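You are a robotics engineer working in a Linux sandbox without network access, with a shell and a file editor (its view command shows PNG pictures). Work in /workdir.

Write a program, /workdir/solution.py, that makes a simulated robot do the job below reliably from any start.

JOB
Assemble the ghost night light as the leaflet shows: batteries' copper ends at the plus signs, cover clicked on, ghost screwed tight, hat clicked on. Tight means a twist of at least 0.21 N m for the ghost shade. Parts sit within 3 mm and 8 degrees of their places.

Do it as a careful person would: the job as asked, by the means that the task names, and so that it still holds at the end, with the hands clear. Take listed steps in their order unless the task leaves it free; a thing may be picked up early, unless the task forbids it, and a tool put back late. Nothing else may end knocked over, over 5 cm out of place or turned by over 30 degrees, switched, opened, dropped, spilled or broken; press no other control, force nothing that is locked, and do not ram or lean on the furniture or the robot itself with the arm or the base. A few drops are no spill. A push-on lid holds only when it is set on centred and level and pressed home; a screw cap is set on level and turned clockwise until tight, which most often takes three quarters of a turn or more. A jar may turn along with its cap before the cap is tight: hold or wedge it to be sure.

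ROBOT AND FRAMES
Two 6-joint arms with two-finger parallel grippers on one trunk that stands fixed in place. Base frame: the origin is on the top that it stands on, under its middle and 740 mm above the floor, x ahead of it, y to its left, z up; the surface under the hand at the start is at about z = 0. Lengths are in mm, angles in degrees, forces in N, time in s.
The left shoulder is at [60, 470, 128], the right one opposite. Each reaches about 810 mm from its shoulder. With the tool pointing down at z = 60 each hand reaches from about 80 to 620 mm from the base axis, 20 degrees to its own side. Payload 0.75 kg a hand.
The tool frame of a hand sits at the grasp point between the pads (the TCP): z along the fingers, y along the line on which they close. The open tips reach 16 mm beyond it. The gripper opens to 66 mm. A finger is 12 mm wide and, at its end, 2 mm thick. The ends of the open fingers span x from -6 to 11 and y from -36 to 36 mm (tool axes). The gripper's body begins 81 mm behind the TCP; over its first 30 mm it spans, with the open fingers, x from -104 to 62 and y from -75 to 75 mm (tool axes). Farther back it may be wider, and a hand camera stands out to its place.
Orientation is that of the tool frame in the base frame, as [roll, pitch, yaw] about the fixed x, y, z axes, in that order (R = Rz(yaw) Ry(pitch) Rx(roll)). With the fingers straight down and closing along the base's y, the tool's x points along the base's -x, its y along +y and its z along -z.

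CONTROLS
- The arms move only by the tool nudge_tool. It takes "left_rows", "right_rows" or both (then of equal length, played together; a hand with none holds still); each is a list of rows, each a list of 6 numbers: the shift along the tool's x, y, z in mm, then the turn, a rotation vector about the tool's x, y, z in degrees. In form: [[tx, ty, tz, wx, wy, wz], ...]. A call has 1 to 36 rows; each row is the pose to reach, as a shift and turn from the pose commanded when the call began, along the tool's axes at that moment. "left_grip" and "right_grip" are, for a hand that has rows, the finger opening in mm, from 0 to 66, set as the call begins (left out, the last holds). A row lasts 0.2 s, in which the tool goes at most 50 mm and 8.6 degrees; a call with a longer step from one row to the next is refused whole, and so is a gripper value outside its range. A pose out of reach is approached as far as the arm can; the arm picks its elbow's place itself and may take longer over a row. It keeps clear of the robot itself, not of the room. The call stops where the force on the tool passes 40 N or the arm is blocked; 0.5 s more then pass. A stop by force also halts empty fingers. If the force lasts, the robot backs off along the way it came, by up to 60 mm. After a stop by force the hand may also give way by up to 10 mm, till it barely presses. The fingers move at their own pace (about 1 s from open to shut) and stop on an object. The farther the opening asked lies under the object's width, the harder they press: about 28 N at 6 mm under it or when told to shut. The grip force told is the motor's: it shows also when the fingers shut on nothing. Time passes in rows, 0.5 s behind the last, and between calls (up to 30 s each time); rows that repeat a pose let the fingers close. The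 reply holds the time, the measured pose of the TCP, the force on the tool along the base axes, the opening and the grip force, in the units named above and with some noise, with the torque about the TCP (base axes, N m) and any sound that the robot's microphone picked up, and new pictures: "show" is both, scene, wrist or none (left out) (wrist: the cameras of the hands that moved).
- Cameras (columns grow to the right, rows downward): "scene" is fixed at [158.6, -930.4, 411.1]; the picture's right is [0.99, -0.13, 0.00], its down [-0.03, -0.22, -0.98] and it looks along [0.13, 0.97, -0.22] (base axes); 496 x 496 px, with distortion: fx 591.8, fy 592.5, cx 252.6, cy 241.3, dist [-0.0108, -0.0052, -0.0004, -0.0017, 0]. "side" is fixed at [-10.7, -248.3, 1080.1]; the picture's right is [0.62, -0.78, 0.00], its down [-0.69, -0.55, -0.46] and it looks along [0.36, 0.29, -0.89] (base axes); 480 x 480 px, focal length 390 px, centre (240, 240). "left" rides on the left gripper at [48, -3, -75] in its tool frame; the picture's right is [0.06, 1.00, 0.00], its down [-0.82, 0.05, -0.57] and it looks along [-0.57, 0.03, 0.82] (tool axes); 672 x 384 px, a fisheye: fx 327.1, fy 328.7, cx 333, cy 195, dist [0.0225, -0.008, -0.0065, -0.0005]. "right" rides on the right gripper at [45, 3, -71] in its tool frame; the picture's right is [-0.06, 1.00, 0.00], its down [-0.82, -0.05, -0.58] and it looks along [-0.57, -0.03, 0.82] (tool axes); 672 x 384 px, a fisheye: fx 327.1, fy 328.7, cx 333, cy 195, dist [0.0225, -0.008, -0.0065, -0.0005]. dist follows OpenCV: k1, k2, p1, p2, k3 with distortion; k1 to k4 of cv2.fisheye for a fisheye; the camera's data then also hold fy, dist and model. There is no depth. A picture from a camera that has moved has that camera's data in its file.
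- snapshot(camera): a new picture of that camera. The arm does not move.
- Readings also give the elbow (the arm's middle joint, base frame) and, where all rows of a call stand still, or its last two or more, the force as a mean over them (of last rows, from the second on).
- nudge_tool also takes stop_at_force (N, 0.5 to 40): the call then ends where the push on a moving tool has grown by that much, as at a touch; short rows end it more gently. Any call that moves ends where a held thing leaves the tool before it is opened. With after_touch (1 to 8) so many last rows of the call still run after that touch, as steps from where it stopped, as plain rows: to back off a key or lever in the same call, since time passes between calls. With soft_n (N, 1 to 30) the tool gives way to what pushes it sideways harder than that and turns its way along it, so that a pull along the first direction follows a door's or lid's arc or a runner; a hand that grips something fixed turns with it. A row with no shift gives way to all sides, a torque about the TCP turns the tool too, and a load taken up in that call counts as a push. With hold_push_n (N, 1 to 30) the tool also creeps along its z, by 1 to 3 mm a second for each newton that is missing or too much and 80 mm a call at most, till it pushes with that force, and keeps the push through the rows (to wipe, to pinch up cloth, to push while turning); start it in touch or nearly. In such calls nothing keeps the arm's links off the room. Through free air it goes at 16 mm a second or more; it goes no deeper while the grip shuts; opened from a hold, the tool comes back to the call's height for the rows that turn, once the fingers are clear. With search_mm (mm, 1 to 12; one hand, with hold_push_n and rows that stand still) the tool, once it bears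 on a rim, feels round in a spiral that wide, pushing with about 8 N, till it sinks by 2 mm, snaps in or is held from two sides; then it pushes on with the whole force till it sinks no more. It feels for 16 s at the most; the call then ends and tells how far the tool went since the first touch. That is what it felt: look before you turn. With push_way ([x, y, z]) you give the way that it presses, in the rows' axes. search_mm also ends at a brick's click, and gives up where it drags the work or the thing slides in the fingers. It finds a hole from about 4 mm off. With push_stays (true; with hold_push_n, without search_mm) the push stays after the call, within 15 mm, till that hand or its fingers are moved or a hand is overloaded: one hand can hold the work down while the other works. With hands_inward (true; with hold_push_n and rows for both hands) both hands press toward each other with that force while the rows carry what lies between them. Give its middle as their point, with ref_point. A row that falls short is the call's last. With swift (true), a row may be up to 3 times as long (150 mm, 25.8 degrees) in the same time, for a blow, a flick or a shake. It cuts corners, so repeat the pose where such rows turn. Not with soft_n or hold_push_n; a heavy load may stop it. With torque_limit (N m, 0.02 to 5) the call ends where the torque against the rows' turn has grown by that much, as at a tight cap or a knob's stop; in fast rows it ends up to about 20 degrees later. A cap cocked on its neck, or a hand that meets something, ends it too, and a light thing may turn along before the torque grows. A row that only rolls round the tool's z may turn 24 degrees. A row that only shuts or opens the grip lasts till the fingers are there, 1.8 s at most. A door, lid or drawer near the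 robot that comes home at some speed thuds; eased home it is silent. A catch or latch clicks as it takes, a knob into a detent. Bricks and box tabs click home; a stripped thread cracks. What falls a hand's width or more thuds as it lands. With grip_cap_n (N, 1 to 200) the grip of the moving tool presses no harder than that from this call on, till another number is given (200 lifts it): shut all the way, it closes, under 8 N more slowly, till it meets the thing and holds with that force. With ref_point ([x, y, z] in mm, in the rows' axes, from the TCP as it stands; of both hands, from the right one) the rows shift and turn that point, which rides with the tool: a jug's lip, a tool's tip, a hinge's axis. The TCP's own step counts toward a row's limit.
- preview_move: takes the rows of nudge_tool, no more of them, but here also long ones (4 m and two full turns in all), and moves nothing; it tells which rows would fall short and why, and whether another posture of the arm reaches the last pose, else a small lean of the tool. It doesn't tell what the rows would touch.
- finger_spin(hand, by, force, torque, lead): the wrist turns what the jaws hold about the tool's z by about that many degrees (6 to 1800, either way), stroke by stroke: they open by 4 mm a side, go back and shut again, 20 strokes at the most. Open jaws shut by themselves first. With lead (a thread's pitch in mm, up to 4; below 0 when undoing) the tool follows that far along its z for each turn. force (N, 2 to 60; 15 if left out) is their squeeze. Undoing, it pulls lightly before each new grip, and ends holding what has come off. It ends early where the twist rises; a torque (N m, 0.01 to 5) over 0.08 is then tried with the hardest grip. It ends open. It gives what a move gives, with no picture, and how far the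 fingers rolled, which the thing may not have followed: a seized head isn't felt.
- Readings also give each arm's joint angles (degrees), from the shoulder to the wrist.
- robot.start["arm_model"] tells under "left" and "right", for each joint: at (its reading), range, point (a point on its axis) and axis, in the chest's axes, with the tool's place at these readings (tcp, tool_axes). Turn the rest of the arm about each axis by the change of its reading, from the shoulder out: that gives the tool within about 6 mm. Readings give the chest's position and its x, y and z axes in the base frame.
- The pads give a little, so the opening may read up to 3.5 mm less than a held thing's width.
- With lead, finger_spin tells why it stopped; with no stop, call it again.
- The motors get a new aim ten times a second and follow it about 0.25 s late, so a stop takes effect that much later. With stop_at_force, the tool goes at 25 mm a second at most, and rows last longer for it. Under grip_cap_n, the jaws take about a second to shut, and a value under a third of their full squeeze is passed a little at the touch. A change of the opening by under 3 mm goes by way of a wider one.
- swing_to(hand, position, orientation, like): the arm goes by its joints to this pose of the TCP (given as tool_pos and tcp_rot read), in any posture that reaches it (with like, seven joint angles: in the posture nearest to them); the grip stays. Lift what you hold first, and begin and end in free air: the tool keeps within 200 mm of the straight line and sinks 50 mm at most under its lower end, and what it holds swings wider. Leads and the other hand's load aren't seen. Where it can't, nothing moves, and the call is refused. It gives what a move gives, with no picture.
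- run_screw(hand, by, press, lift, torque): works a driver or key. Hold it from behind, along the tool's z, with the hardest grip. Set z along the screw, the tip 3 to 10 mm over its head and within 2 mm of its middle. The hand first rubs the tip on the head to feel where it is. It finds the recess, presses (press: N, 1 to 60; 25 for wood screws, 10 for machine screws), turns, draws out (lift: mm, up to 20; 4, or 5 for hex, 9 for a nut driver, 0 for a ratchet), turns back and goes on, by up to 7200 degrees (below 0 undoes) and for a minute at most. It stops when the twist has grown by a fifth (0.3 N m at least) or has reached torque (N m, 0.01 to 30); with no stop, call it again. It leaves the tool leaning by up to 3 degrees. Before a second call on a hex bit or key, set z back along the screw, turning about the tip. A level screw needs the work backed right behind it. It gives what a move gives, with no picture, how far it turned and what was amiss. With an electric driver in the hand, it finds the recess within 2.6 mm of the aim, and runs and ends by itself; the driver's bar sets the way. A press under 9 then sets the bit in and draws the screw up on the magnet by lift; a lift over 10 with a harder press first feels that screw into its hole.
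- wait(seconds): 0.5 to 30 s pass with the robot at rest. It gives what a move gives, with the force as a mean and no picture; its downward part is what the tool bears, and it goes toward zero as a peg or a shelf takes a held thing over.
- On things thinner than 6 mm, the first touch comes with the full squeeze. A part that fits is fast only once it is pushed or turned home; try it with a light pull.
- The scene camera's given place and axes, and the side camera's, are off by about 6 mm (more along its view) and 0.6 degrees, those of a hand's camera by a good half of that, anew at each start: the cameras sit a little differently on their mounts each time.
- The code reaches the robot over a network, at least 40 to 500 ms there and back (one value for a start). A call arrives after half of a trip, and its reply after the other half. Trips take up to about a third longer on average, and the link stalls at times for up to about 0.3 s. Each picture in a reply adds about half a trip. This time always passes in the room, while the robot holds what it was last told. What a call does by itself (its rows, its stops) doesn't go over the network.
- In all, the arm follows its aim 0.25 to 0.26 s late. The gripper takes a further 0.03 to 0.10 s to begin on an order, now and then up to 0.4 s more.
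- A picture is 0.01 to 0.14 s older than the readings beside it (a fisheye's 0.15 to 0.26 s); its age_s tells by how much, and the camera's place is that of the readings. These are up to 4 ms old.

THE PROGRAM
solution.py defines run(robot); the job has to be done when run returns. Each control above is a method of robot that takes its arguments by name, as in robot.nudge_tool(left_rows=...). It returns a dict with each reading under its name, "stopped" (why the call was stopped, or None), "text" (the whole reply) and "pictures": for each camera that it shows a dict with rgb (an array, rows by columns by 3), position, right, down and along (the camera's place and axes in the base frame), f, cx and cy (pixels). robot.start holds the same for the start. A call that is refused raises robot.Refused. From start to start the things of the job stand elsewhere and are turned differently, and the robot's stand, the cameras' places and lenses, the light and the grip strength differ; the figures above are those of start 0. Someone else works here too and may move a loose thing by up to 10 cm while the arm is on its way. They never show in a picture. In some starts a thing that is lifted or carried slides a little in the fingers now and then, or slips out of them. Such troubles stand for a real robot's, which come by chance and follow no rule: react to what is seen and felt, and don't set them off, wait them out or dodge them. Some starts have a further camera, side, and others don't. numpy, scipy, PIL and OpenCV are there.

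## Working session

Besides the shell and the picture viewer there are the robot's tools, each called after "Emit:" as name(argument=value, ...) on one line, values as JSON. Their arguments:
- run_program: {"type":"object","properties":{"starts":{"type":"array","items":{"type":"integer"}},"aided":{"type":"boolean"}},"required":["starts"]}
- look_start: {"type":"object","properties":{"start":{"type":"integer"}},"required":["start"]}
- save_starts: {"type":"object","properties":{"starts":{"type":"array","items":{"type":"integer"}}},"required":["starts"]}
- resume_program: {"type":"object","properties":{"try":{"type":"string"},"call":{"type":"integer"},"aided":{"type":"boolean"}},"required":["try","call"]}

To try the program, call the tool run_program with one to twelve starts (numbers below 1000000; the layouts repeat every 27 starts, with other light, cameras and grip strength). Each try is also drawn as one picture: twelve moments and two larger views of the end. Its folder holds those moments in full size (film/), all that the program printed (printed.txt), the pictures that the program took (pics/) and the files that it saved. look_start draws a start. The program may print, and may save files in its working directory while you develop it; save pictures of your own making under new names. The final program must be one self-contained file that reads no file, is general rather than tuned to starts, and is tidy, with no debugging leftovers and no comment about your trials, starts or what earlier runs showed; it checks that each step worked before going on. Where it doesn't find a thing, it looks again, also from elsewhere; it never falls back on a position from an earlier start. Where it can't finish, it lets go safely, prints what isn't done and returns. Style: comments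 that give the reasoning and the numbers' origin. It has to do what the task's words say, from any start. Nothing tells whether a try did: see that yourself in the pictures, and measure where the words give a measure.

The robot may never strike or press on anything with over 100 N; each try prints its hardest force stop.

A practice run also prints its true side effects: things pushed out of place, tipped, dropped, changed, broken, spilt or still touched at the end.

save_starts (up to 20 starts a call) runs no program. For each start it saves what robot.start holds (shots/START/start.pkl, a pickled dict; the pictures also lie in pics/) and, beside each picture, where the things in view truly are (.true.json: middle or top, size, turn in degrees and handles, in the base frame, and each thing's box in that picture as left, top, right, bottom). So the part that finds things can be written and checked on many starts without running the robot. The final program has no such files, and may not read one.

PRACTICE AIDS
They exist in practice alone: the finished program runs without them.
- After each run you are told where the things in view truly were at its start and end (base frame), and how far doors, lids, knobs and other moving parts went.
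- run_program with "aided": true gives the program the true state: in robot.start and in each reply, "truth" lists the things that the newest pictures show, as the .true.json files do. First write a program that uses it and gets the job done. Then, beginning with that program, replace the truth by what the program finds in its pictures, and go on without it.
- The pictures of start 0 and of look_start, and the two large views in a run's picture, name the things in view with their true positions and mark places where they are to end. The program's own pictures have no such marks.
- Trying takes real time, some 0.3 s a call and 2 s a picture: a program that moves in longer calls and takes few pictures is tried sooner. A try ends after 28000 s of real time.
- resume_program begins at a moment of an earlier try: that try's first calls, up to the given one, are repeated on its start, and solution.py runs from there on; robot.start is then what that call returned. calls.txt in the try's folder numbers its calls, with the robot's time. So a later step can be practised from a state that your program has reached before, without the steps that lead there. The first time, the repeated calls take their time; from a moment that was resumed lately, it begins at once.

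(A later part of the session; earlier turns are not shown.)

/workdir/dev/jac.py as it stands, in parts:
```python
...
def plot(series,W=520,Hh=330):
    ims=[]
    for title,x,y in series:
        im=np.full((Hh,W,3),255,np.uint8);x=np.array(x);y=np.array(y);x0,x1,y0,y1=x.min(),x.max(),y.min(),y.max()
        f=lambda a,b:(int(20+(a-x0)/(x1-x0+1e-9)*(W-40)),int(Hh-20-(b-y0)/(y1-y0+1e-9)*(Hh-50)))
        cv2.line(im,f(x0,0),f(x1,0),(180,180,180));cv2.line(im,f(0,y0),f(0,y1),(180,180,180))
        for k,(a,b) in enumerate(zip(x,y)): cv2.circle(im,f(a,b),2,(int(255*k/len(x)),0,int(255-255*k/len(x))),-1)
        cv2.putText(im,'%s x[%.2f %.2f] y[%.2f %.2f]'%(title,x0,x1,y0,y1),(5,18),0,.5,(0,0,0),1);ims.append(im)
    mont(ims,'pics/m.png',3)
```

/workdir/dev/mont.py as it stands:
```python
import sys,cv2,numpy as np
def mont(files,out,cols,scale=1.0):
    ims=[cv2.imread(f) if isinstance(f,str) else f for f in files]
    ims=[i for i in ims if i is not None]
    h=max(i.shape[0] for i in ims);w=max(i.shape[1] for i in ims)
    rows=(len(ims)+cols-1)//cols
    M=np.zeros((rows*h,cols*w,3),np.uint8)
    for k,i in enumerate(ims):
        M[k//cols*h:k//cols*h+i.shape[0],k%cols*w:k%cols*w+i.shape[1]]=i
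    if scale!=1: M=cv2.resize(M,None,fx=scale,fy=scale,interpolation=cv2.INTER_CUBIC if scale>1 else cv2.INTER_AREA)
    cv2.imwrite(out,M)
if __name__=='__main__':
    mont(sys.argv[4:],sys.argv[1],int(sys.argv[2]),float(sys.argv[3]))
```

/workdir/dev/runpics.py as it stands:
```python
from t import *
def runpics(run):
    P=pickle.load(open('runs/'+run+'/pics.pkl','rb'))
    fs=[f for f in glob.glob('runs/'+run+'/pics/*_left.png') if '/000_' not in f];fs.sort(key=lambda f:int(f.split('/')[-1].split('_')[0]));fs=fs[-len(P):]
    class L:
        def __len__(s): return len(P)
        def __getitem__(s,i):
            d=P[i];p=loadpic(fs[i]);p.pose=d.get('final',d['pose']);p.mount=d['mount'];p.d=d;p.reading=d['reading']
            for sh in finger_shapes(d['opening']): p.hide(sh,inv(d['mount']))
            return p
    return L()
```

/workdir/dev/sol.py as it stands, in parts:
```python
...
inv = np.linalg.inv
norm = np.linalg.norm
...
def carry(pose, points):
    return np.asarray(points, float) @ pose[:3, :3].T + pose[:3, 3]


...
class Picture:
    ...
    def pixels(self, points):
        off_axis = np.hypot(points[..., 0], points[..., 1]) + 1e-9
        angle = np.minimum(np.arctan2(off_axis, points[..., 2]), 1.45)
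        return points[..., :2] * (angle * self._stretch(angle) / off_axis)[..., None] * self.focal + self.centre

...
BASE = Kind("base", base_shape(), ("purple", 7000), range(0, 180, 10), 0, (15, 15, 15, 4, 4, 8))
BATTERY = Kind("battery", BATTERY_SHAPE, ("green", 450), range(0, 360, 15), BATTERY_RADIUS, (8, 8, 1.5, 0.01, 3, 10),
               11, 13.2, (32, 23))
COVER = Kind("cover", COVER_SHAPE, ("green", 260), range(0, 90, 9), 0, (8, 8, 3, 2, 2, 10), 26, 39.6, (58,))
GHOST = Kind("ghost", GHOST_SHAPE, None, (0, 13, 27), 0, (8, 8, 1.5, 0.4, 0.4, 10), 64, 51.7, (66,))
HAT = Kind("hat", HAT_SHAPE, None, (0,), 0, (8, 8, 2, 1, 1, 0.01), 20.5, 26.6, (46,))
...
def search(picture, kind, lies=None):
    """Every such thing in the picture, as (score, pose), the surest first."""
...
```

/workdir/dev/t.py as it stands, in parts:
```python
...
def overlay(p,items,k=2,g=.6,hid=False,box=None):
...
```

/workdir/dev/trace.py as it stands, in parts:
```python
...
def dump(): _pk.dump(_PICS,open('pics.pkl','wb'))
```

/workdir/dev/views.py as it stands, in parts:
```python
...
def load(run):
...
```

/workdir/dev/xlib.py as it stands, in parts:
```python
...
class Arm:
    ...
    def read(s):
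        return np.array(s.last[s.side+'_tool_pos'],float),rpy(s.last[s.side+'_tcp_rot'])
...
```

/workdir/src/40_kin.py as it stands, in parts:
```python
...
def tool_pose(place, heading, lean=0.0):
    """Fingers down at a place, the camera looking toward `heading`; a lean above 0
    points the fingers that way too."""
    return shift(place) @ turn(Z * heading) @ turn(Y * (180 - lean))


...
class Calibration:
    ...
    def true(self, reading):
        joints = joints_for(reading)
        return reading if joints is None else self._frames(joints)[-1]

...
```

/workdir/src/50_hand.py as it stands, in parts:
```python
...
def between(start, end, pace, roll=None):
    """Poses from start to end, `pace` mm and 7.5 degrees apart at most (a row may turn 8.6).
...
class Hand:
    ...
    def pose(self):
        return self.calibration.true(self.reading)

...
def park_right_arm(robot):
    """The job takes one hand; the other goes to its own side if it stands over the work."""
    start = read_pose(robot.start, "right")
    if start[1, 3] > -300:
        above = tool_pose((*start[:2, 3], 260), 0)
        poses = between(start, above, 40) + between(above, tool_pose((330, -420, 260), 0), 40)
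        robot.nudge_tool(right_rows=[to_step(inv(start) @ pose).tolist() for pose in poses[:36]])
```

Emit:
run_program(starts=[1,2,4,6,7,8,11,14,20,23])

```text
start 1: the program ran to its end; ended at 22 s after 13 calls; force stops 0; side effects: none; picture: runs/014_start1/film.png
truly, at the start (base frame, mm): green battery middle [167.0, 162.0, 7.0], turned -120.0 degrees; green battery middle [251.0, 382.0, 7.0], turned 48.0 degrees; bulb cover middle [442.0, 400.0, 11.0], turned 24.0 degrees; ghost shade middle [474.0, -18.0, 48.0], turned -148.0 degrees; witch hat middle [351.0, 54.0, 23.0], turned -93.0 degrees; eyeball stopper middle [261.0, -359.0, 25.0], turned -90.0 degrees; potion stand middle [366.0, -297.0, 10.0], turned -90.0 degrees; pumpkin stopper middle [261.0, -315.0, 26.0], turned -90.0 degrees; leaflet middle [645.0, -297.0, 133.0], turned -90.0 degrees; oval potion bottle middle [261.0, -212.0, 35.0], turned -110.0 degrees; night light base middle [361.0, 183.0, 15.0], turned -90.0 degrees; round potion bottle middle [416.0, -132.0, 35.0], turned -70.0 degrees; six-sided potion bottle middle [261.0, -137.0, 35.0], turned -75.0 degrees; square potion bottle middle [341.0, -92.0, 35.0], turned -115.0 degrees; leaflet middle [651.0, 204.0, 133.0], turned -92.0 degrees
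truly, at the end (base frame, mm): green battery middle [167.0, 162.0, 7.0], turned -120.0 degrees; green battery middle [251.0, 382.0, 7.0], turned 48.0 degrees; bulb cover middle [442.0, 400.0, 11.0], turned 24.0 degrees; ghost shade middle [474.0, -18.0, 48.0], turned -148.0 degrees; witch hat middle [351.0, 54.0, 23.0], turned -93.0 degrees; night light base middle [361.0, 183.0, 15.0], turned -90.0 degrees; eyeball stopper middle [261.0, -359.0, 25.0], turned -90.0 degrees; potion stand middle [366.0, -297.0, 10.0], turned -90.0 degrees; pumpkin stopper middle [261.0, -315.0, 26.0], turned -90.0 degrees; leaflet middle [645.0, -297.0, 133.0], turned -90.0 degrees; oval potion bottle middle [261.0, -212.0, 35.0], turned -110.0 degrees; leaflet middle [651.0, 204.0, 133.0], turned -92.0 degrees; square potion bottle middle [341.0, -92.0, 35.0], turned -115.0 degrees; round potion bottle middle [416.0, -132.0, 35.0], turned -70.0 degrees; six-sided potion bottle middle [261.0, -137.0, 35.0], turned -75.0 degrees

start 2: the program ran to its end; ended at 21 s after 13 calls; force stops 0; side effects: none; picture: runs/014_start2/film.png
truly, at the start (base frame, mm): green battery middle [288.0, 287.0, 13.0], turned -70.0 degrees; green battery middle [274.0, 100.0, 7.0], turned -17.0 degrees; bulb cover middle [310.0, 455.0, 11.0], turned 132.0 degrees; ghost shade middle [376.0, 38.0, 48.0], turned -135.0 degrees; witch hat middle [240.0, 4.0, 23.0], turned 8.0 degrees; eyeball stopper middle [261.0, -359.0, 25.0], turned -90.0 degrees; potion stand middle [366.0, -297.0, 10.0], turned -90.0 degrees; pumpkin stopper middle [261.0, -315.0, 26.0], turned -90.0 degrees; leaflet middle [645.0, -297.0, 133.0], turned -90.0 degrees; oval potion bottle middle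 [261.0, -212.0, 35.0], turned -110.0 degrees; round potion bottle middle [416.0, -132.0, 35.0], turned -70.0 degrees; six-sided potion bottle middle [261.0, -137.0, 35.0], turned -75.0 degrees; square potion bottle middle [341.0, -92.0, 35.0], turned -115.0 degrees; leaflet middle [594.0, 223.0, 133.0], turned -88.0 degrees
truly, at the end (base frame, mm): green battery middle [288.0, 287.0, 13.0], turned -70.0 degrees; green battery middle [274.0, 100.0, 7.0], turned -17.0 degrees; bulb cover middle [310.0, 455.0, 11.0], turned 132.0 degrees; ghost shade middle [376.0, 38.0, 48.0], turned -135.0 degrees; witch hat middle [240.0, 4.0, 23.0], turned 8.0 degrees; night light base middle [361.0, 183.0, 15.0], turned -90.0 degrees; eyeball stopper middle [261.0, -359.0, 25.0], turned -90.0 degrees; potion stand middle [366.0, -297.0, 10.0], turned -90.0 degrees; pumpkin stopper middle [261.0, -315.0, 26.0], turned -90.0 degrees; leaflet middle [594.0, 223.0, 133.0], turned -88.0 degrees; leaflet middle [645.0, -297.0, 133.0], turned -90.0 degrees; oval potion bottle middle [261.0, -212.0, 35.0], turned -110.0 degrees; square potion bottle middle [341.0, -92.0, 35.0], turned -115.0 degrees; round potion bottle middle [416.0, -132.0, 35.0], turned -70.0 degrees; six-sided potion bottle middle [261.0, -137.0, 35.0], turned -75.0 degrees

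start 4: the program ran to its end; ended at 25 s after 13 calls; force stops 0; side effects: none; picture: runs/014_start4/film.png
truly, at the start (base frame, mm): green battery middle [170.0, 170.0, 7.0], turned 1.0 degrees; green battery middle [270.0, 265.0, 7.0], turned -121.0 degrees; bulb cover middle [341.0, 335.0, 11.0], turned -11.0 degrees; ghost shade middle [417.0, 6.0, 48.0], turned -117.0 degrees; witch hat middle [198.0, 44.0, 23.0], turned 160.0 degrees; potion stand middle [316.0, -297.0, 10.0], turned -90.0 degrees; eyeball stopper middle [211.0, -359.0, 25.0], turned -90.0 degrees; leaflet middle [595.0, -297.0, 133.0], turned -90.0 degrees; pumpkin stopper middle [211.0, -315.0, 26.0], turned -90.0 degrees; night light base middle [311.0, 183.0, 15.0], turned -90.0 degrees; oval potion bottle middle [211.0, -212.0, 35.0], turned -110.0 degrees; round potion bottle middle [366.0, -132.0, 35.0], turned -70.0 degrees; leaflet middle [610.0, 275.0, 133.0], turned -88.0 degrees; six-sided potion bottle middle [211.0, -137.0, 35.0], turned -75.0 degrees; square potion bottle middle [291.0, -92.0, 35.0], turned -115.0 degrees
truly, at the end (base frame, mm): green battery middle [170.0, 170.0, 7.0], turned 1.0 degrees; green battery middle [270.0, 265.0, 7.0], turned -121.0 degrees; bulb cover middle [341.0, 335.0, 11.0], turned -11.0 degrees; ghost shade middle [417.0, 6.0, 48.0], turned -117.0 degrees; witch hat middle [198.0, 44.0, 23.0], turned 160.0 degrees; night light base middle [311.0, 183.0, 15.0], turned -90.0 degrees; potion stand middle [316.0, -297.0, 10.0], turned -90.0 degrees; eyeball stopper middle [211.0, -359.0, 25.0], turned -90.0 degrees; leaflet middle [595.0, -297.0, 133.0], turned -90.0 degrees; pumpkin stopper middle [211.0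, -315.0, 26.0], turned -90.0 degrees; leaflet middle [610.0, 275.0, 133.0], turned -88.0 degrees; oval potion bottle middle [211.0, -212.0, 35.0], turned -110.0 degrees; square potion bottle middle [291.0, -92.0, 35.0], turned -115.0 degrees; round potion bottle middle [366.0, -132.0, 35.0], turned -70.0 degrees; six-sided potion bottle middle [211.0, -137.0, 35.0], turned -75.0 degrees

start 6: the program ran to its end; ended at 21 s after 13 calls; force stops 0; side effects: none; picture: runs/014_start6/film.png
truly, at the start (base frame, mm): green battery middle [299.0, 289.0, 14.0], turned 78.0 degrees; green battery middle [242.0, 203.0, 7.0], turned -1.0 degrees; bulb cover middle [389.0, 319.0, 11.0], turned -109.0 degrees; ghost shade middle [245.0, 16.0, 48.0], turned 85.0 degrees; witch hat middle [147.0, 92.0, 23.0], turned -157.0 degrees; eyeball stopper middle [261.0, -359.0, 25.0], turned -90.0 degrees; potion stand middle [366.0, -297.0, 10.0], turned -90.0 degrees; pumpkin stopper middle [261.0, -315.0, 26.0], turned -90.0 degrees; leaflet middle [645.0, -297.0, 133.0], turned -90.0 degrees; oval potion bottle middle [261.0, -212.0, 35.0], turned -110.0 degrees; leaflet middle [616.0, 286.0, 133.0], turned -97.0 degrees; night light base middle [361.0, 183.0, 15.0], turned -90.0 degrees; round potion bottle middle [416.0, -132.0, 35.0], turned -70.0 degrees; six-sided potion bottle middle [261.0, -137.0, 35.0], turned -75.0 degrees; square potion bottle middle [341.0, -92.0, 35.0], turned -115.0 degrees
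truly, at the end (base frame, mm): green battery middle [299.0, 289.0, 14.0], turned 78.0 degrees; green battery middle [242.0, 203.0, 7.0], turned -1.0 degrees; bulb cover middle [389.0, 319.0, 11.0], turned -109.0 degrees; ghost shade middle [245.0, 16.0, 48.0], turned 85.0 degrees; witch hat middle [147.0, 92.0, 23.0], turned -157.0 degrees; night light base middle [361.0, 183.0, 15.0], turned -90.0 degrees; eyeball stopper middle [261.0, -359.0, 25.0], turned -90.0 degrees; potion stand middle [366.0, -297.0, 10.0], turned -90.0 degrees; pumpkin stopper middle [261.0, -315.0, 26.0], turned -90.0 degrees; leaflet middle [645.0, -297.0, 133.0], turned -90.0 degrees; leaflet middle [616.0, 286.0, 133.0], turned -97.0 degrees; oval potion bottle middle [261.0, -212.0, 35.0], turned -110.0 degrees; square potion bottle middle [341.0, -92.0, 35.0], turned -115.0 degrees; round potion bottle middle [416.0, -132.0, 35.0], turned -70.0 degrees; six-sided potion bottle middle [261.0, -137.0, 35.0], turned -75.0 degrees

start 7: the program crashed; ended at 10 s after 7 calls; force stops 1, the hardest at 40 N; side effects: none; picture: runs/014_start7/film.png
truly, at the start (base frame, mm): green battery middle [504.0, 324.0, 7.0], turned 85.0 degrees; green battery middle [275.0, 258.0, 7.0], turned 135.0 degrees; bulb cover middle [416.0, 368.0, 11.0], turned 159.0 degrees; ghost shade middle [471.0, 114.0, 48.0], turned -157.0 degrees; witch hat middle [183.0, 69.0, 23.0], turned -67.0 degrees; square potion bottle middle [341.0, -42.0, 35.0], turned -115.0 degrees; six-sided potion bottle middle [261.0, -87.0, 35.0], turned -75.0 degrees; round potion bottle middle [416.0, -82.0, 35.0], turned -70.0 degrees; oval potion bottle middle [261.0, -162.0, 35.0], turned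 -110.0 degrees; night light base middle [361.0, 233.0, 15.0], turned -90.0 degrees; leaflet middle [650.0, 308.0, 133.0], turned -85.0 degrees; pumpkin stopper middle [261.0, -265.0, 26.0], turned -90.0 degrees; potion stand middle [366.0, -247.0, 10.0], turned -90.0 degrees; eyeball stopper middle [261.0, -310.0, 25.0], turned -90.0 degrees
truly, at the end (base frame, mm): green battery middle [504.0, 324.0, 7.0], turned 85.0 degrees; green battery middle [275.0, 258.0, 7.0], turned 135.0 degrees; bulb cover middle [416.0, 368.0, 11.0], turned 159.0 degrees; ghost shade middle [471.0, 114.0, 48.0], turned -157.0 degrees; witch hat middle [183.0, 69.0, 23.0], turned -67.0 degrees; square potion bottle middle [341.0, -42.0, 35.0], turned -115.0 degrees; six-sided potion bottle middle [261.0, -87.0, 35.0], turned -75.0 degrees; night light base middle [361.0, 233.0, 15.0], turned -90.0 degrees; oval potion bottle middle [261.0, -162.0, 35.0], turned -110.0 degrees; round potion bottle middle [416.0, -82.0, 35.0], turned -70.0 degrees; pumpkin stopper middle [261.0, -265.0, 26.0], turned -90.0 degrees; potion stand middle [366.0, -247.0, 10.0], turned -90.0 degrees; eyeball stopper middle [261.0, -310.0, 25.0], turned -90.0 degrees; leaflet middle [650.0, 308.0, 133.0], turned -85.0 degrees
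Traceback (most recent call last):
  File "solution.py", line 826, in run
    try: main(Spy(robot))
         ~~~~^^^^^^^^^^^^
  File "solution.py", line 823, in main
    H.travel(T);H.look(True)
    ~~~~~~~~^^^
  File "solution.py", line 675, in travel
    self.send(aims[1:] + aims[-1:] * 2, **options)
    ~~~~~~~~~^^^^^^^^^^^^^^^^^^^^^^^^^^^^^^^^^^^^^
  File "solution.py", line 663, in send
    raise Stopped(self.reply["stopped"])
<run_path>.Stopped: stopped in row 6 (left hand): the force on the tool passed its limit at 40 N (the readings are from after the stop) (hand on the other arm); the commanded pose is now the measured one

start 8: the program ran to its end; ended at 22 s after 13 calls; force stops 0; side effects: none; picture: runs/014_start8/film.png
truly, at the start (base frame, mm): green battery middle [370.0, 92.0, 7.0], turned 158.0 degrees; green battery middle [391.0, -13.0, 7.0], turned 31.0 degrees; bulb cover middle [435.0, 325.0, 11.0], turned 146.0 degrees; ghost shade middle [124.0, 161.0, 48.0], turned 78.0 degrees; witch hat middle [259.0, 107.0, 23.0], turned 133.0 degrees; eyeball stopper middle [261.0, -359.0, 25.0], turned -90.0 degrees; potion stand middle [366.0, -297.0, 10.0], turned -90.0 degrees; pumpkin stopper middle [261.0, -315.0, 26.0], turned -90.0 degrees; leaflet middle [645.0, -297.0, 133.0], turned -90.0 degrees; oval potion bottle middle [261.0, -212.0, 35.0], turned -110.0 degrees; round potion bottle middle [416.0, -132.0, 35.0], turned -70.0 degrees; six-sided potion bottle middle [261.0, -137.0, 35.0], turned -75.0 degrees; night light base middle [361.0, 183.0, 15.0], turned -90.0 degrees; square potion bottle middle [341.0, -92.0, 35.0], turned -115.0 degrees
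truly, at the end (base frame, mm): green battery middle [370.0, 92.0, 7.0], turned 158.0 degrees; green battery middle [391.0, -13.0, 7.0], turned 31.0 degrees; bulb cover middle [435.0, 325.0, 11.0], turned 146.0 degrees; ghost shade middle [124.0, 161.0, 48.0], turned 78.0 degrees; witch hat middle [259.0, 107.0, 23.0], turned 133.0 degrees; night light base middle [361.0, 183.0, 15.0], turned -90.0 degrees; eyeball stopper middle [261.0, -359.0, 25.0], turned -90.0 degrees; potion stand middle [366.0, -297.0, 10.0], turned -90.0 degrees; pumpkin stopper middle [261.0, -315.0, 26.0], turned -90.0 degrees; leaflet middle [645.0, -297.0, 133.0], turned -90.0 degrees; oval potion bottle middle [261.0, -212.0, 35.0], turned -110.0 degrees; leaflet middle [659.0, 144.0, 133.0], turned -93.0 degrees; square potion bottle middle [341.0, -92.0, 35.0], turned -115.0 degrees; round potion bottle middle [416.0, -132.0, 35.0], turned -70.0 degrees; six-sided potion bottle middle [261.0, -137.0, 35.0], turned -75.0 degrees

start 11: the program ran to its end; ended at 23 s after 13 calls; force stops 0; side effects: none; picture: runs/014_start11/film.png
truly, at the start (base frame, mm): green battery middle [183.0, 328.0, 7.0], turned 144.0 degrees; green battery middle [381.0, 294.0, 7.0], turned 39.0 degrees; bulb cover middle [470.0, 205.0, 11.0], turned -173.0 degrees; ghost shade middle [222.0, 187.0, 48.0], turned 55.0 degrees; witch hat middle [305.0, 52.0, 23.0], turned 9.0 degrees; eyeball stopper middle [261.0, -359.0, 25.0], turned -90.0 degrees; potion stand middle [366.0, -297.0, 10.0], turned -90.0 degrees; pumpkin stopper middle [261.0, -315.0, 26.0], turned -90.0 degrees; leaflet middle [645.0, -297.0, 133.0], turned -90.0 degrees; oval potion bottle middle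 [261.0, -212.0, 35.0], turned -110.0 degrees; round potion bottle middle [416.0, -132.0, 35.0], turned -70.0 degrees; six-sided potion bottle middle [261.0, -137.0, 35.0], turned -75.0 degrees; night light base middle [361.0, 183.0, 15.0], turned -90.0 degrees; square potion bottle middle [341.0, -92.0, 35.0], turned -115.0 degrees
truly, at the end (base frame, mm): green battery middle [183.0, 328.0, 7.0], turned 144.0 degrees; green battery middle [381.0, 294.0, 7.0], turned 39.0 degrees; bulb cover middle [470.0, 205.0, 11.0], turned -173.0 degrees; ghost shade middle [222.0, 187.0, 48.0], turned 55.0 degrees; witch hat middle [305.0, 52.0, 23.0], turned 9.0 degrees; night light base middle [361.0, 183.0, 15.0], turned -90.0 degrees; eyeball stopper middle [261.0, -359.0, 25.0], turned -90.0 degrees; potion stand middle [366.0, -297.0, 10.0], turned -90.0 degrees; pumpkin stopper middle [261.0, -315.0, 26.0], turned -90.0 degrees; leaflet middle [645.0, -297.0, 133.0], turned -90.0 degrees; oval potion bottle middle [261.0, -212.0, 35.0], turned -110.0 degrees; leaflet middle [636.0, 150.0, 133.0], turned -91.0 degrees; square potion bottle middle [341.0, -92.0, 35.0], turned -115.0 degrees; round potion bottle middle [416.0, -132.0, 35.0], turned -70.0 degrees; six-sided potion bottle middle [261.0, -137.0, 35.0], turned -75.0 degrees

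start 14: the program ran to its end; ended at 25 s after 13 calls; force stops 0; side effects: none; picture: runs/014_start14/film.png
truly, at the start (base frame, mm): green battery middle [102.0, 130.0, 7.0], turned -68.0 degrees; green battery middle [245.0, 84.0, 7.0], turned -170.0 degrees; bulb cover middle [364.0, 302.0, 11.0], turned 3.0 degrees; ghost shade middle [488.0, 237.0, 48.0], turned 94.0 degrees; witch hat middle [387.0, 77.0, 23.0], turned 159.0 degrees; eyeball stopper middle [261.0, -359.0, 25.0], turned -90.0 degrees; potion stand middle [366.0, -297.0, 10.0], turned -90.0 degrees; pumpkin stopper middle [261.0, -315.0, 26.0], turned -90.0 degrees; leaflet middle [645.0, -297.0, 133.0], turned -90.0 degrees; oval potion bottle middle [261.0, -212.0, 35.0], turned -110.0 degrees; night light base middle [361.0, 183.0, 15.0], turned -90.0 degrees; round potion bottle middle [416.0, -132.0, 35.0], turned -70.0 degrees; six-sided potion bottle middle [261.0, -137.0, 35.0], turned -75.0 degrees; square potion bottle middle [341.0, -92.0, 35.0], turned -115.0 degrees
truly, at the end (base frame, mm): green battery middle [102.0, 130.0, 7.0], turned -68.0 degrees; green battery middle [245.0, 84.0, 7.0], turned -170.0 degrees; bulb cover middle [364.0, 302.0, 11.0], turned 3.0 degrees; ghost shade middle [488.0, 237.0, 48.0], turned 94.0 degrees; witch hat middle [387.0, 77.0, 23.0], turned 159.0 degrees; night light base middle [361.0, 183.0, 15.0], turned -90.0 degrees; eyeball stopper middle [261.0, -359.0, 25.0], turned -90.0 degrees; potion stand middle [366.0, -297.0, 10.0], turned -90.0 degrees; pumpkin stopper middle [261.0, -315.0, 26.0], turned -90.0 degrees; leaflet middle [645.0, -297.0, 133.0], turned -90.0 degrees; oval potion bottle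 middle [261.0, -212.0, 35.0], turned -110.0 degrees; leaflet middle [667.0, 210.0, 133.0], turned -92.0 degrees; square potion bottle middle [341.0, -92.0, 35.0], turned -115.0 degrees; round potion bottle middle [416.0, -132.0, 35.0], turned -70.0 degrees; six-sided potion bottle middle [261.0, -137.0, 35.0], turned -75.0 degrees

start 20: the program ran to its end; ended at 22 s after 13 calls; force stops 0; side effects: none; picture: runs/014_start20/film.png
truly, at the start (base frame, mm): green battery middle [369.0, 316.0, 7.0], turned -146.0 degrees; green battery middle [180.0, 206.0, 7.0], turned 15.0 degrees; bulb cover middle [461.0, 322.0, 11.0], turned -88.0 degrees; ghost shade middle [431.0, -11.0, 48.0], turned 171.0 degrees; witch hat middle [278.0, 49.0, 23.0], turned -131.0 degrees; eyeball stopper middle [261.0, -359.0, 25.0], turned -90.0 degrees; potion stand middle [366.0, -297.0, 10.0], turned -90.0 degrees; pumpkin stopper middle [261.0, -315.0, 26.0], turned -90.0 degrees; leaflet middle [645.0, -297.0, 133.0], turned -90.0 degrees; oval potion bottle middle [261.0, -212.0, 35.0], turned -110.0 degrees; night light base middle [361.0, 183.0, 15.0], turned -90.0 degrees; round potion bottle middle [416.0, -132.0, 35.0], turned -70.0 degrees; six-sided potion bottle middle [261.0, -137.0, 35.0], turned -75.0 degrees; square potion bottle middle [341.0, -92.0, 35.0], turned -115.0 degrees
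truly, at the end (base frame, mm): green battery middle [369.0, 316.0, 7.0], turned -146.0 degrees; green battery middle [180.0, 206.0, 7.0], turned 15.0 degrees; bulb cover middle [461.0, 322.0, 11.0], turned -88.0 degrees; ghost shade middle [431.0, -11.0, 48.0], turned 171.0 degrees; witch hat middle [278.0, 49.0, 23.0], turned -131.0 degrees; night light base middle [361.0, 183.0, 15.0], turned -90.0 degrees; eyeball stopper middle [261.0, -359.0, 25.0], turned -90.0 degrees; potion stand middle [366.0, -297.0, 10.0], turned -90.0 degrees; pumpkin stopper middle [261.0, -315.0, 26.0], turned -90.0 degrees; leaflet middle [645.0, -297.0, 133.0], turned -90.0 degrees; oval potion bottle middle [261.0, -212.0, 35.0], turned -110.0 degrees; leaflet middle [657.0, 206.0, 133.0], turned -95.0 degrees; square potion bottle middle [341.0, -92.0, 35.0], turned -115.0 degrees; round potion bottle middle [416.0, -132.0, 35.0], turned -70.0 degrees; six-sided potion bottle middle [261.0, -137.0, 35.0], turned -75.0 degrees

start 23: the program crashed; ended at 11 s after 7 calls; force stops 1, the hardest at 40 N; side effects: none; picture: runs/014_start23/film.png
truly, at the start (base frame, mm): green battery middle [277.0, 193.0, 7.0], turned -119.0 degrees; green battery middle [268.0, 345.0, 13.0], turned -174.0 degrees; bulb cover middle [487.0, 381.0, 11.0], turned 61.0 degrees; ghost shade middle [479.0, 153.0, 48.0], turned 38.0 degrees; witch hat middle [252.0, 65.0, 23.0], turned 31.0 degrees; square potion bottle middle [341.0, -92.0, 35.0], turned -115.0 degrees; six-sided potion bottle middle [261.0, -137.0, 35.0], turned -75.0 degrees; round potion bottle middle [416.0, -132.0, 35.0], turned -70.0 degrees; night light base middle [361.0, 183.0, 15.0],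 turned -90.0 degrees; oval potion bottle middle [261.0, -212.0, 35.0], turned -110.0 degrees; potion stand middle [366.0, -297.0, 10.0], turned -90.0 degrees; pumpkin stopper middle [261.0, -315.0, 26.0], turned -90.0 degrees; eyeball stopper middle [261.0, -360.0, 25.0], turned -90.0 degrees
truly, at the end (base frame, mm): green battery middle [277.0, 193.0, 7.0], turned -119.0 degrees; green battery middle [268.0, 345.0, 13.0], turned -174.0 degrees; bulb cover middle [487.0, 381.0, 11.0], turned 61.0 degrees; ghost shade middle [479.0, 153.0, 48.0], turned 38.0 degrees; witch hat middle [252.0, 65.0, 23.0], turned 31.0 degrees; night light base middle [361.0, 183.0, 15.0], turned -90.0 degrees; square potion bottle middle [341.0, -92.0, 35.0], turned -115.0 degrees; six-sided potion bottle middle [261.0, -137.0, 35.0], turned -75.0 degrees; round potion bottle middle [416.0, -132.0, 35.0], turned -70.0 degrees; oval potion bottle middle [261.0, -212.0, 35.0], turned -110.0 degrees; pumpkin stopper middle [261.0, -315.0, 26.0], turned -90.0 degrees; potion stand middle [366.0, -297.0, 10.0], turned -90.0 degrees; leaflet middle [683.0, 244.0, 133.0], turned -90.0 degrees; eyeball stopper middle [261.0, -360.0, 25.0], turned -90.0 degrees
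Traceback (most recent call last):
  File "solution.py", line 826, in run
    try: main(Spy(robot))
         ~~~~^^^^^^^^^^^^
  File "solution.py", line 823, in main
    H.travel(T);H.look(True)
    ~~~~~~~~^^^
  File "solution.py", line 675, in travel
    self.send(aims[1:] + aims[-1:] * 2, **options)
    ~~~~~~~~~^^^^^^^^^^^^^^^^^^^^^^^^^^^^^^^^^^^^^
  File "solution.py", line 663, in send
    raise Stopped(self.reply["stopped"])
<run_path>.Stopped: stopped in row 7 (left hand): the force on the tool passed its limit at 40 N (the readings are from after the stop) (hand on the other arm); the commanded pose is now the measured one
```

```bash
cd /workdir && cut -c1-900 runs/014_start7/log.txt; tail -8 runs/014_start2/log.txt; ./py - <<'E' 2>/dev/null || true
E
cat > /tmp/a.py <<'E'
from t import *
for s in (7,22,23,0,12):
    r=pickle.load(open(f'shots/{s}/start.pkl','rb'));print(r['right_joint angles'],r['right_elbow'])
E
./py /tmp/a.py; ls runs/014_start7/film
```

```text
  #1 t1 nudge   @ [405.2, 428.3, 273.7] F [2 1 2] Mz -0.01 g 66.0 0.0  {'right hand out of reach, approached as far as the arm can': 'row 1 (row 1: the arm is stretched; short by 19.0 mm and 0.0 degrees)'}
[ 28.5   5.4  81.9 -19.7 102.9 -64.2] [ 0.  0.  0. -0. -0.  0.]
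  #3 t5 nudge [  4.9 -68.3  23.6 -17.5  16.6  88.6]  @ [398.3, 361.0, 251.5] F [-8  4 -3] Mz 0.07 g 66.0 0.0  
[ 47.6  28.6  49.3  -8.6 110.8 -44.8] [ 0.  0.  0.  0. -0.  0.]
  #5 t8 nudge [-202.2  -10.   -60.1    0.   -10.    -0. ]  @ [393.3, 155.1, 230.5] F [-13  20 -10] Mz 0.01 g 66.0 0.0  
[ 69.   12.   73.5  -5.6 108.5 -22.1] [0. 0. 0. 0. 0. 0.]
  #7 t10 nudge [ -17.5 -180.   -13.9   -0.     3.     0. ]  @ [313.9, 163.1, 225.7] F [-11  14  -8] Mz -0.03 g 66.0 0.0 stopped in row 6 (left hand): the force on the tool passed its limit at 40 N (the readings are from after the stop) (hand on the other arm); the commanded pose is now the measured one {'stops so far': '1, the hardest at 40 N', 'stopped in row 6 (left hand)': 'the force on the tool passed its limit at 40 N (the readings are from after the stop) (hand on the other arm); the commanded pose is now the measured one'}
  #12 t21 nudge [-25.6  -0.   12.  -46.6   0.  173.9]  @ [322.4, 228.6, 222.4] F [ 12 -11   6] Mz 0.08 g 65.9 0.1  
[[ 1.8  1.3 -0.5 -0.2 -0.1 -0.2]
 [ 1.9  1.2 -0.3 -0.2 -0.1 -0.2]
 [ 1.9  1.2 -0.4 -0.2 -0.1 -0.2]
 [ 1.8  1.2 -0.4 -0.2 -0.1 -0.2]
 [ 1.8  1.2 -0.4 -0.2 -0.  -0.2]
 [ 1.9  1.2 -0.5 -0.3 -0.2 -0.2]
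 [ 1.9  1.2 -0.5 -0.1 -0.1 -0.2]]
[64.3, 48.5, 0.0, 14.7, 0.0, 117.2, 64.2] [174.7, -232.1, 282.0]
[64.2, 47.0, 0.0, 18.3, 0.1, 115.5, 64.2] [172.9, -235.9, 288.9]
[63.9, 42.4, 0.0, 27.1, 0.0, 111.4, 63.8] [168.0, -249.0, 310.1]
[0.1, -3.9, 0.0, 99.0, -0.1, 85.4, -0.2] [98.9, -470.0, 431.1]
[-21.8, 2.3, 0.0, 92.3, -0.1, 87.4, -21.8] [126.2, -497.0, 425.0]
00_0s.png
01_0s.png
02_0s.png
03_5s.png
04_5s.png
05_5s.png
06_5s.png
07_5s.png
08_5s.png
09_10s.png
10_10s.png
11_10s.png
```

```bash
cd /workdir && python3 - <<'E'
s=open('src/50_hand.py').read()
s=s.replace('''        above = tool_pose((*start[:2, 3], 260), 0)
        poses = between(start, above, 40) + between(above, tool_pose((330, -420, 260), 0), 40)
''','''        poses = between(start, tool_pose((320, -420, 240), 0), 45)
''').replace('597','594')
open('src/50_hand.py','w').write(s)
E
cat > dev/srch.py <<'E'
from runpics import *
from multiprocessing import Pool
NAMES={'base':'night light base','battery':'green battery','cover':'bulb cover','ghost':'ghost shade','hat':'witch hat'}
def truths(s):
    T={}
    for f in glob.glob(f'shots/{s%27}/**/*.true.json',recursive=True):
        d=json.load(open(f)); d=d['things'] if isinstance(d,dict) and 'things' in d else d
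        for t in d: T[(t['name'],tuple(t.get('centre',())))]=t
    return list(T.values())
def work(a):
    run,i=a;s=int(run.split('start')[1]);p=runpics(run)[i];out=[]
    for k in (BASE,BATTERY,COVER,GHOST,HAT):
        t0=time.process_time();F=search(p,k);dt=time.process_time()-t0
        TT=[t for t in truths(s) if t['name']==NAMES[k.name]]
        for f in F:
            d=min([(norm(f[1][:2,3]-t['centre'][:2]),j) for j,t in enumerate(TT)] or [(-1,0)])
            out.append((run,i,k.name,f[0],f[2],f[3],f[4],d[0],d[1],f[1],dt,norm(f[1][:3,3]-p.pose[:3,3])))
    return out
if __name__=='__main__':
    cv2.setNumThreads(1)
    jobs=[(r[5:],i) for r in sorted(glob.glob('runs/014_*')) for i in range(len(runpics(r[5:])))]
    R=sum(Pool().map(work,jobs),[]);pickle.dump(R,open('/tmp/srch.pkl','wb'))
E
time ./py dev/srch.py; cat > /tmp/b.py <<'E'
from t import *
R=pickle.load(open('/tmp/srch.pkl','rb'))
ims=[]
for k in ('base','battery','cover','ghost','hat'):
    r=[x for x in R if x[2]==k];print(k,len(r),np.mean([x[10] for x in r]))
    for a,b,n in((3,6,'score-col'),(3,4,'score-match')):
        im=np.full((300,300,3),255,np.uint8)
        for g in range(0,300,30): im[g]=im[:,g]=225
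        for x in r:
            if x[5]>.5: cv2.circle(im,(int(x[a]*299),299-int(x[b]*299)),2,(0,160,0) if x[7]<55 else (0,0,255),-1)
        cv2.putText(im,k+' '+n,(5,290),0,.5,(0,0,0),1);ims.append(im)
mont(ims[::2]+ims[1::2],'pics/m.png',5,1)
E
./py /tmp/b.py; nproc
```

```text
base 108 0.21542035087962966
battery 114 0.17556435908771892
cover 79 0.12125772391139172
ghost 372 0.9154466733387097
hat 372 0.3623919258064518
2
real	1m0.352s
user	1m47.814s
sys	0m0.923s
```

View /workdir/pics/m.png

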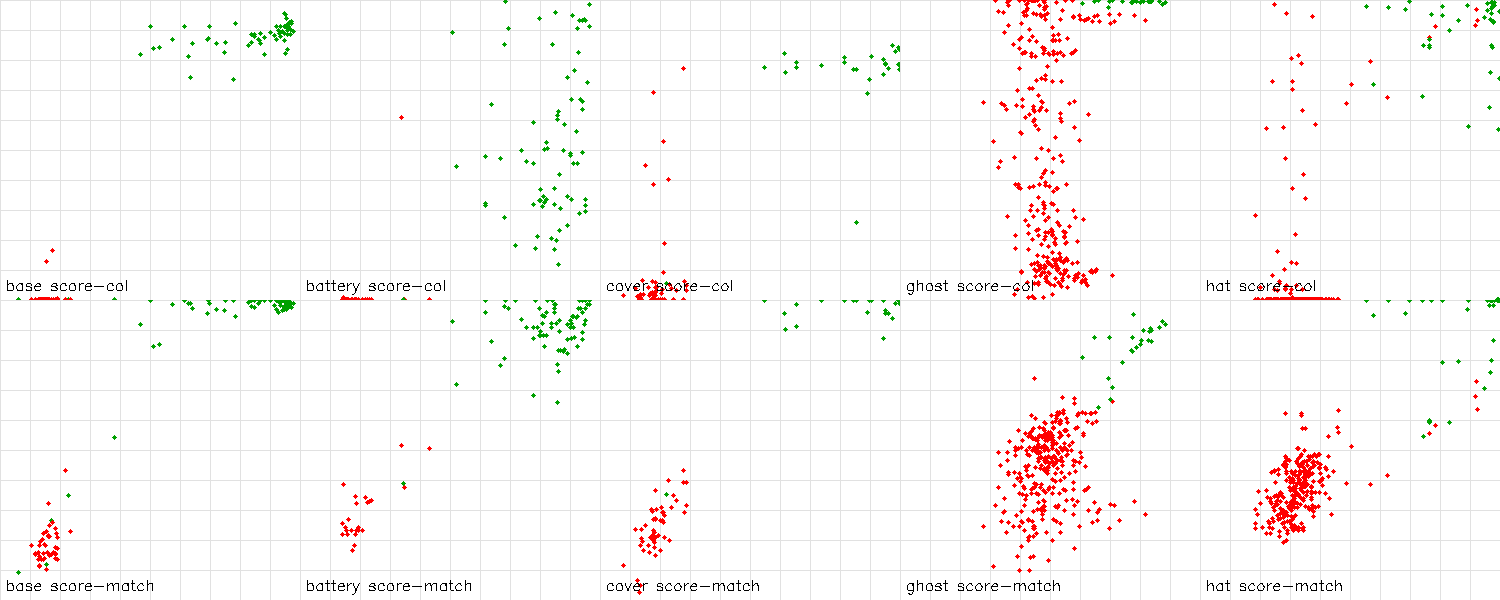

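```bash
cd /workdir && cat > /tmp/b.py <<'E'
from runpics import *
R=pickle.load(open('/tmp/srch.pkl','rb'))
K={k.name:k for k in (BASE,BATTERY,COVER,GHOST,HAT)}
ims=[]
for k,true,n in (('hat',0,8),('ghost',0,8),('hat',1,4),('ghost',1,4)):
    r=sorted([x for x in R if x[2]==k and (x[7]<55)==true and x[5]>.5 and x[6]>.3],key=lambda x:x[3]*x[4]*(1 if true else -1))[:n]
    for x in r:
        p=runpics(x[0])[x[1]];T=inv(p.pose)@x[9];u=p.pixels(carry(T,K[k].shape.middle));u=np.clip(u,60,(612,324))
        im=overlay(p,[(K[k].shape,T)],k=2,box=(u[0]-50,u[1]-50,u[0]+50,u[1]+50));im=cv2.resize(im,(190,190))
        cv2.putText(im,'%s/%d %.2f %.2f d%.0f'%(x[0][9:],x[1],x[3],x[4],x[7]),(2,12),0,.42,(0,255,255),1);ims.append(im)
mont(ims,'pics/m.png',8,1)
for run in sorted({x[0] for x in R}):
    print(run,*[k[:3]+str(j)+' '+''.join(str(min(9,int(10*max([x[3]*x[4] for x in R if x[:3]==(run,i,k) and x[7]<55 and x[8]==j and x[5]>.5] or [0])))).replace('0','.') for i in range(7)) for k,j in (('base',0),('battery',0),('battery',1),('cover',0),('ghost',0),('hat',0))])
E
./py /tmp/b.py
```

```text
014_start1 bas0 8999.98 bat0 ..988.9 bat1 49..89. cov0 99..9.. gho0 ..6.... hat0 979.8.9
014_start11 bas0 8987.97 bat0 ....869 bat1 78...97 cov0 .968.9. gho0 ..6.755 hat0 9787759
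014_start14 bas0 6989486 bat0 ..767.7 bat1 77.877. cov0 9....95 gho0 .6.7.7. hat0 789.9.9
014_start2 bas0 9989.97 bat0 ....898 bat1 .8.977. cov0 .8..879 gho0 6.6...7 hat0 .5.9.9.
014_start20 bas0 5999.86 bat0 87...98 bat1 ..86857 cov0 9...69. gho0 ..6.... hat0 9669.99
014_start23 bas0 799.... bat0 757.... bat1 7...... cov0 98..... gho0 .7..... hat0 64.....
014_start4 bas0 8968799 bat0 ..79836 bat1 65..676 cov0 .....58 gho0 ..4.... hat0 .4.964.
014_start6 bas0 6968496 bat0 .5..676 bat1 ..67775 cov0 .....8. gho0 ...4.5. hat0 ..684.4
014_start7 bas0 59..... bat0 57..... bat1 .1..... cov0 .8..... gho0 75..... hat0 .......
014_start8 bas0 9999488 bat0 898.8.8 bat1 8.8...8 cov0 9...59. gho0 ..847.8 hat0 .9.999.
```

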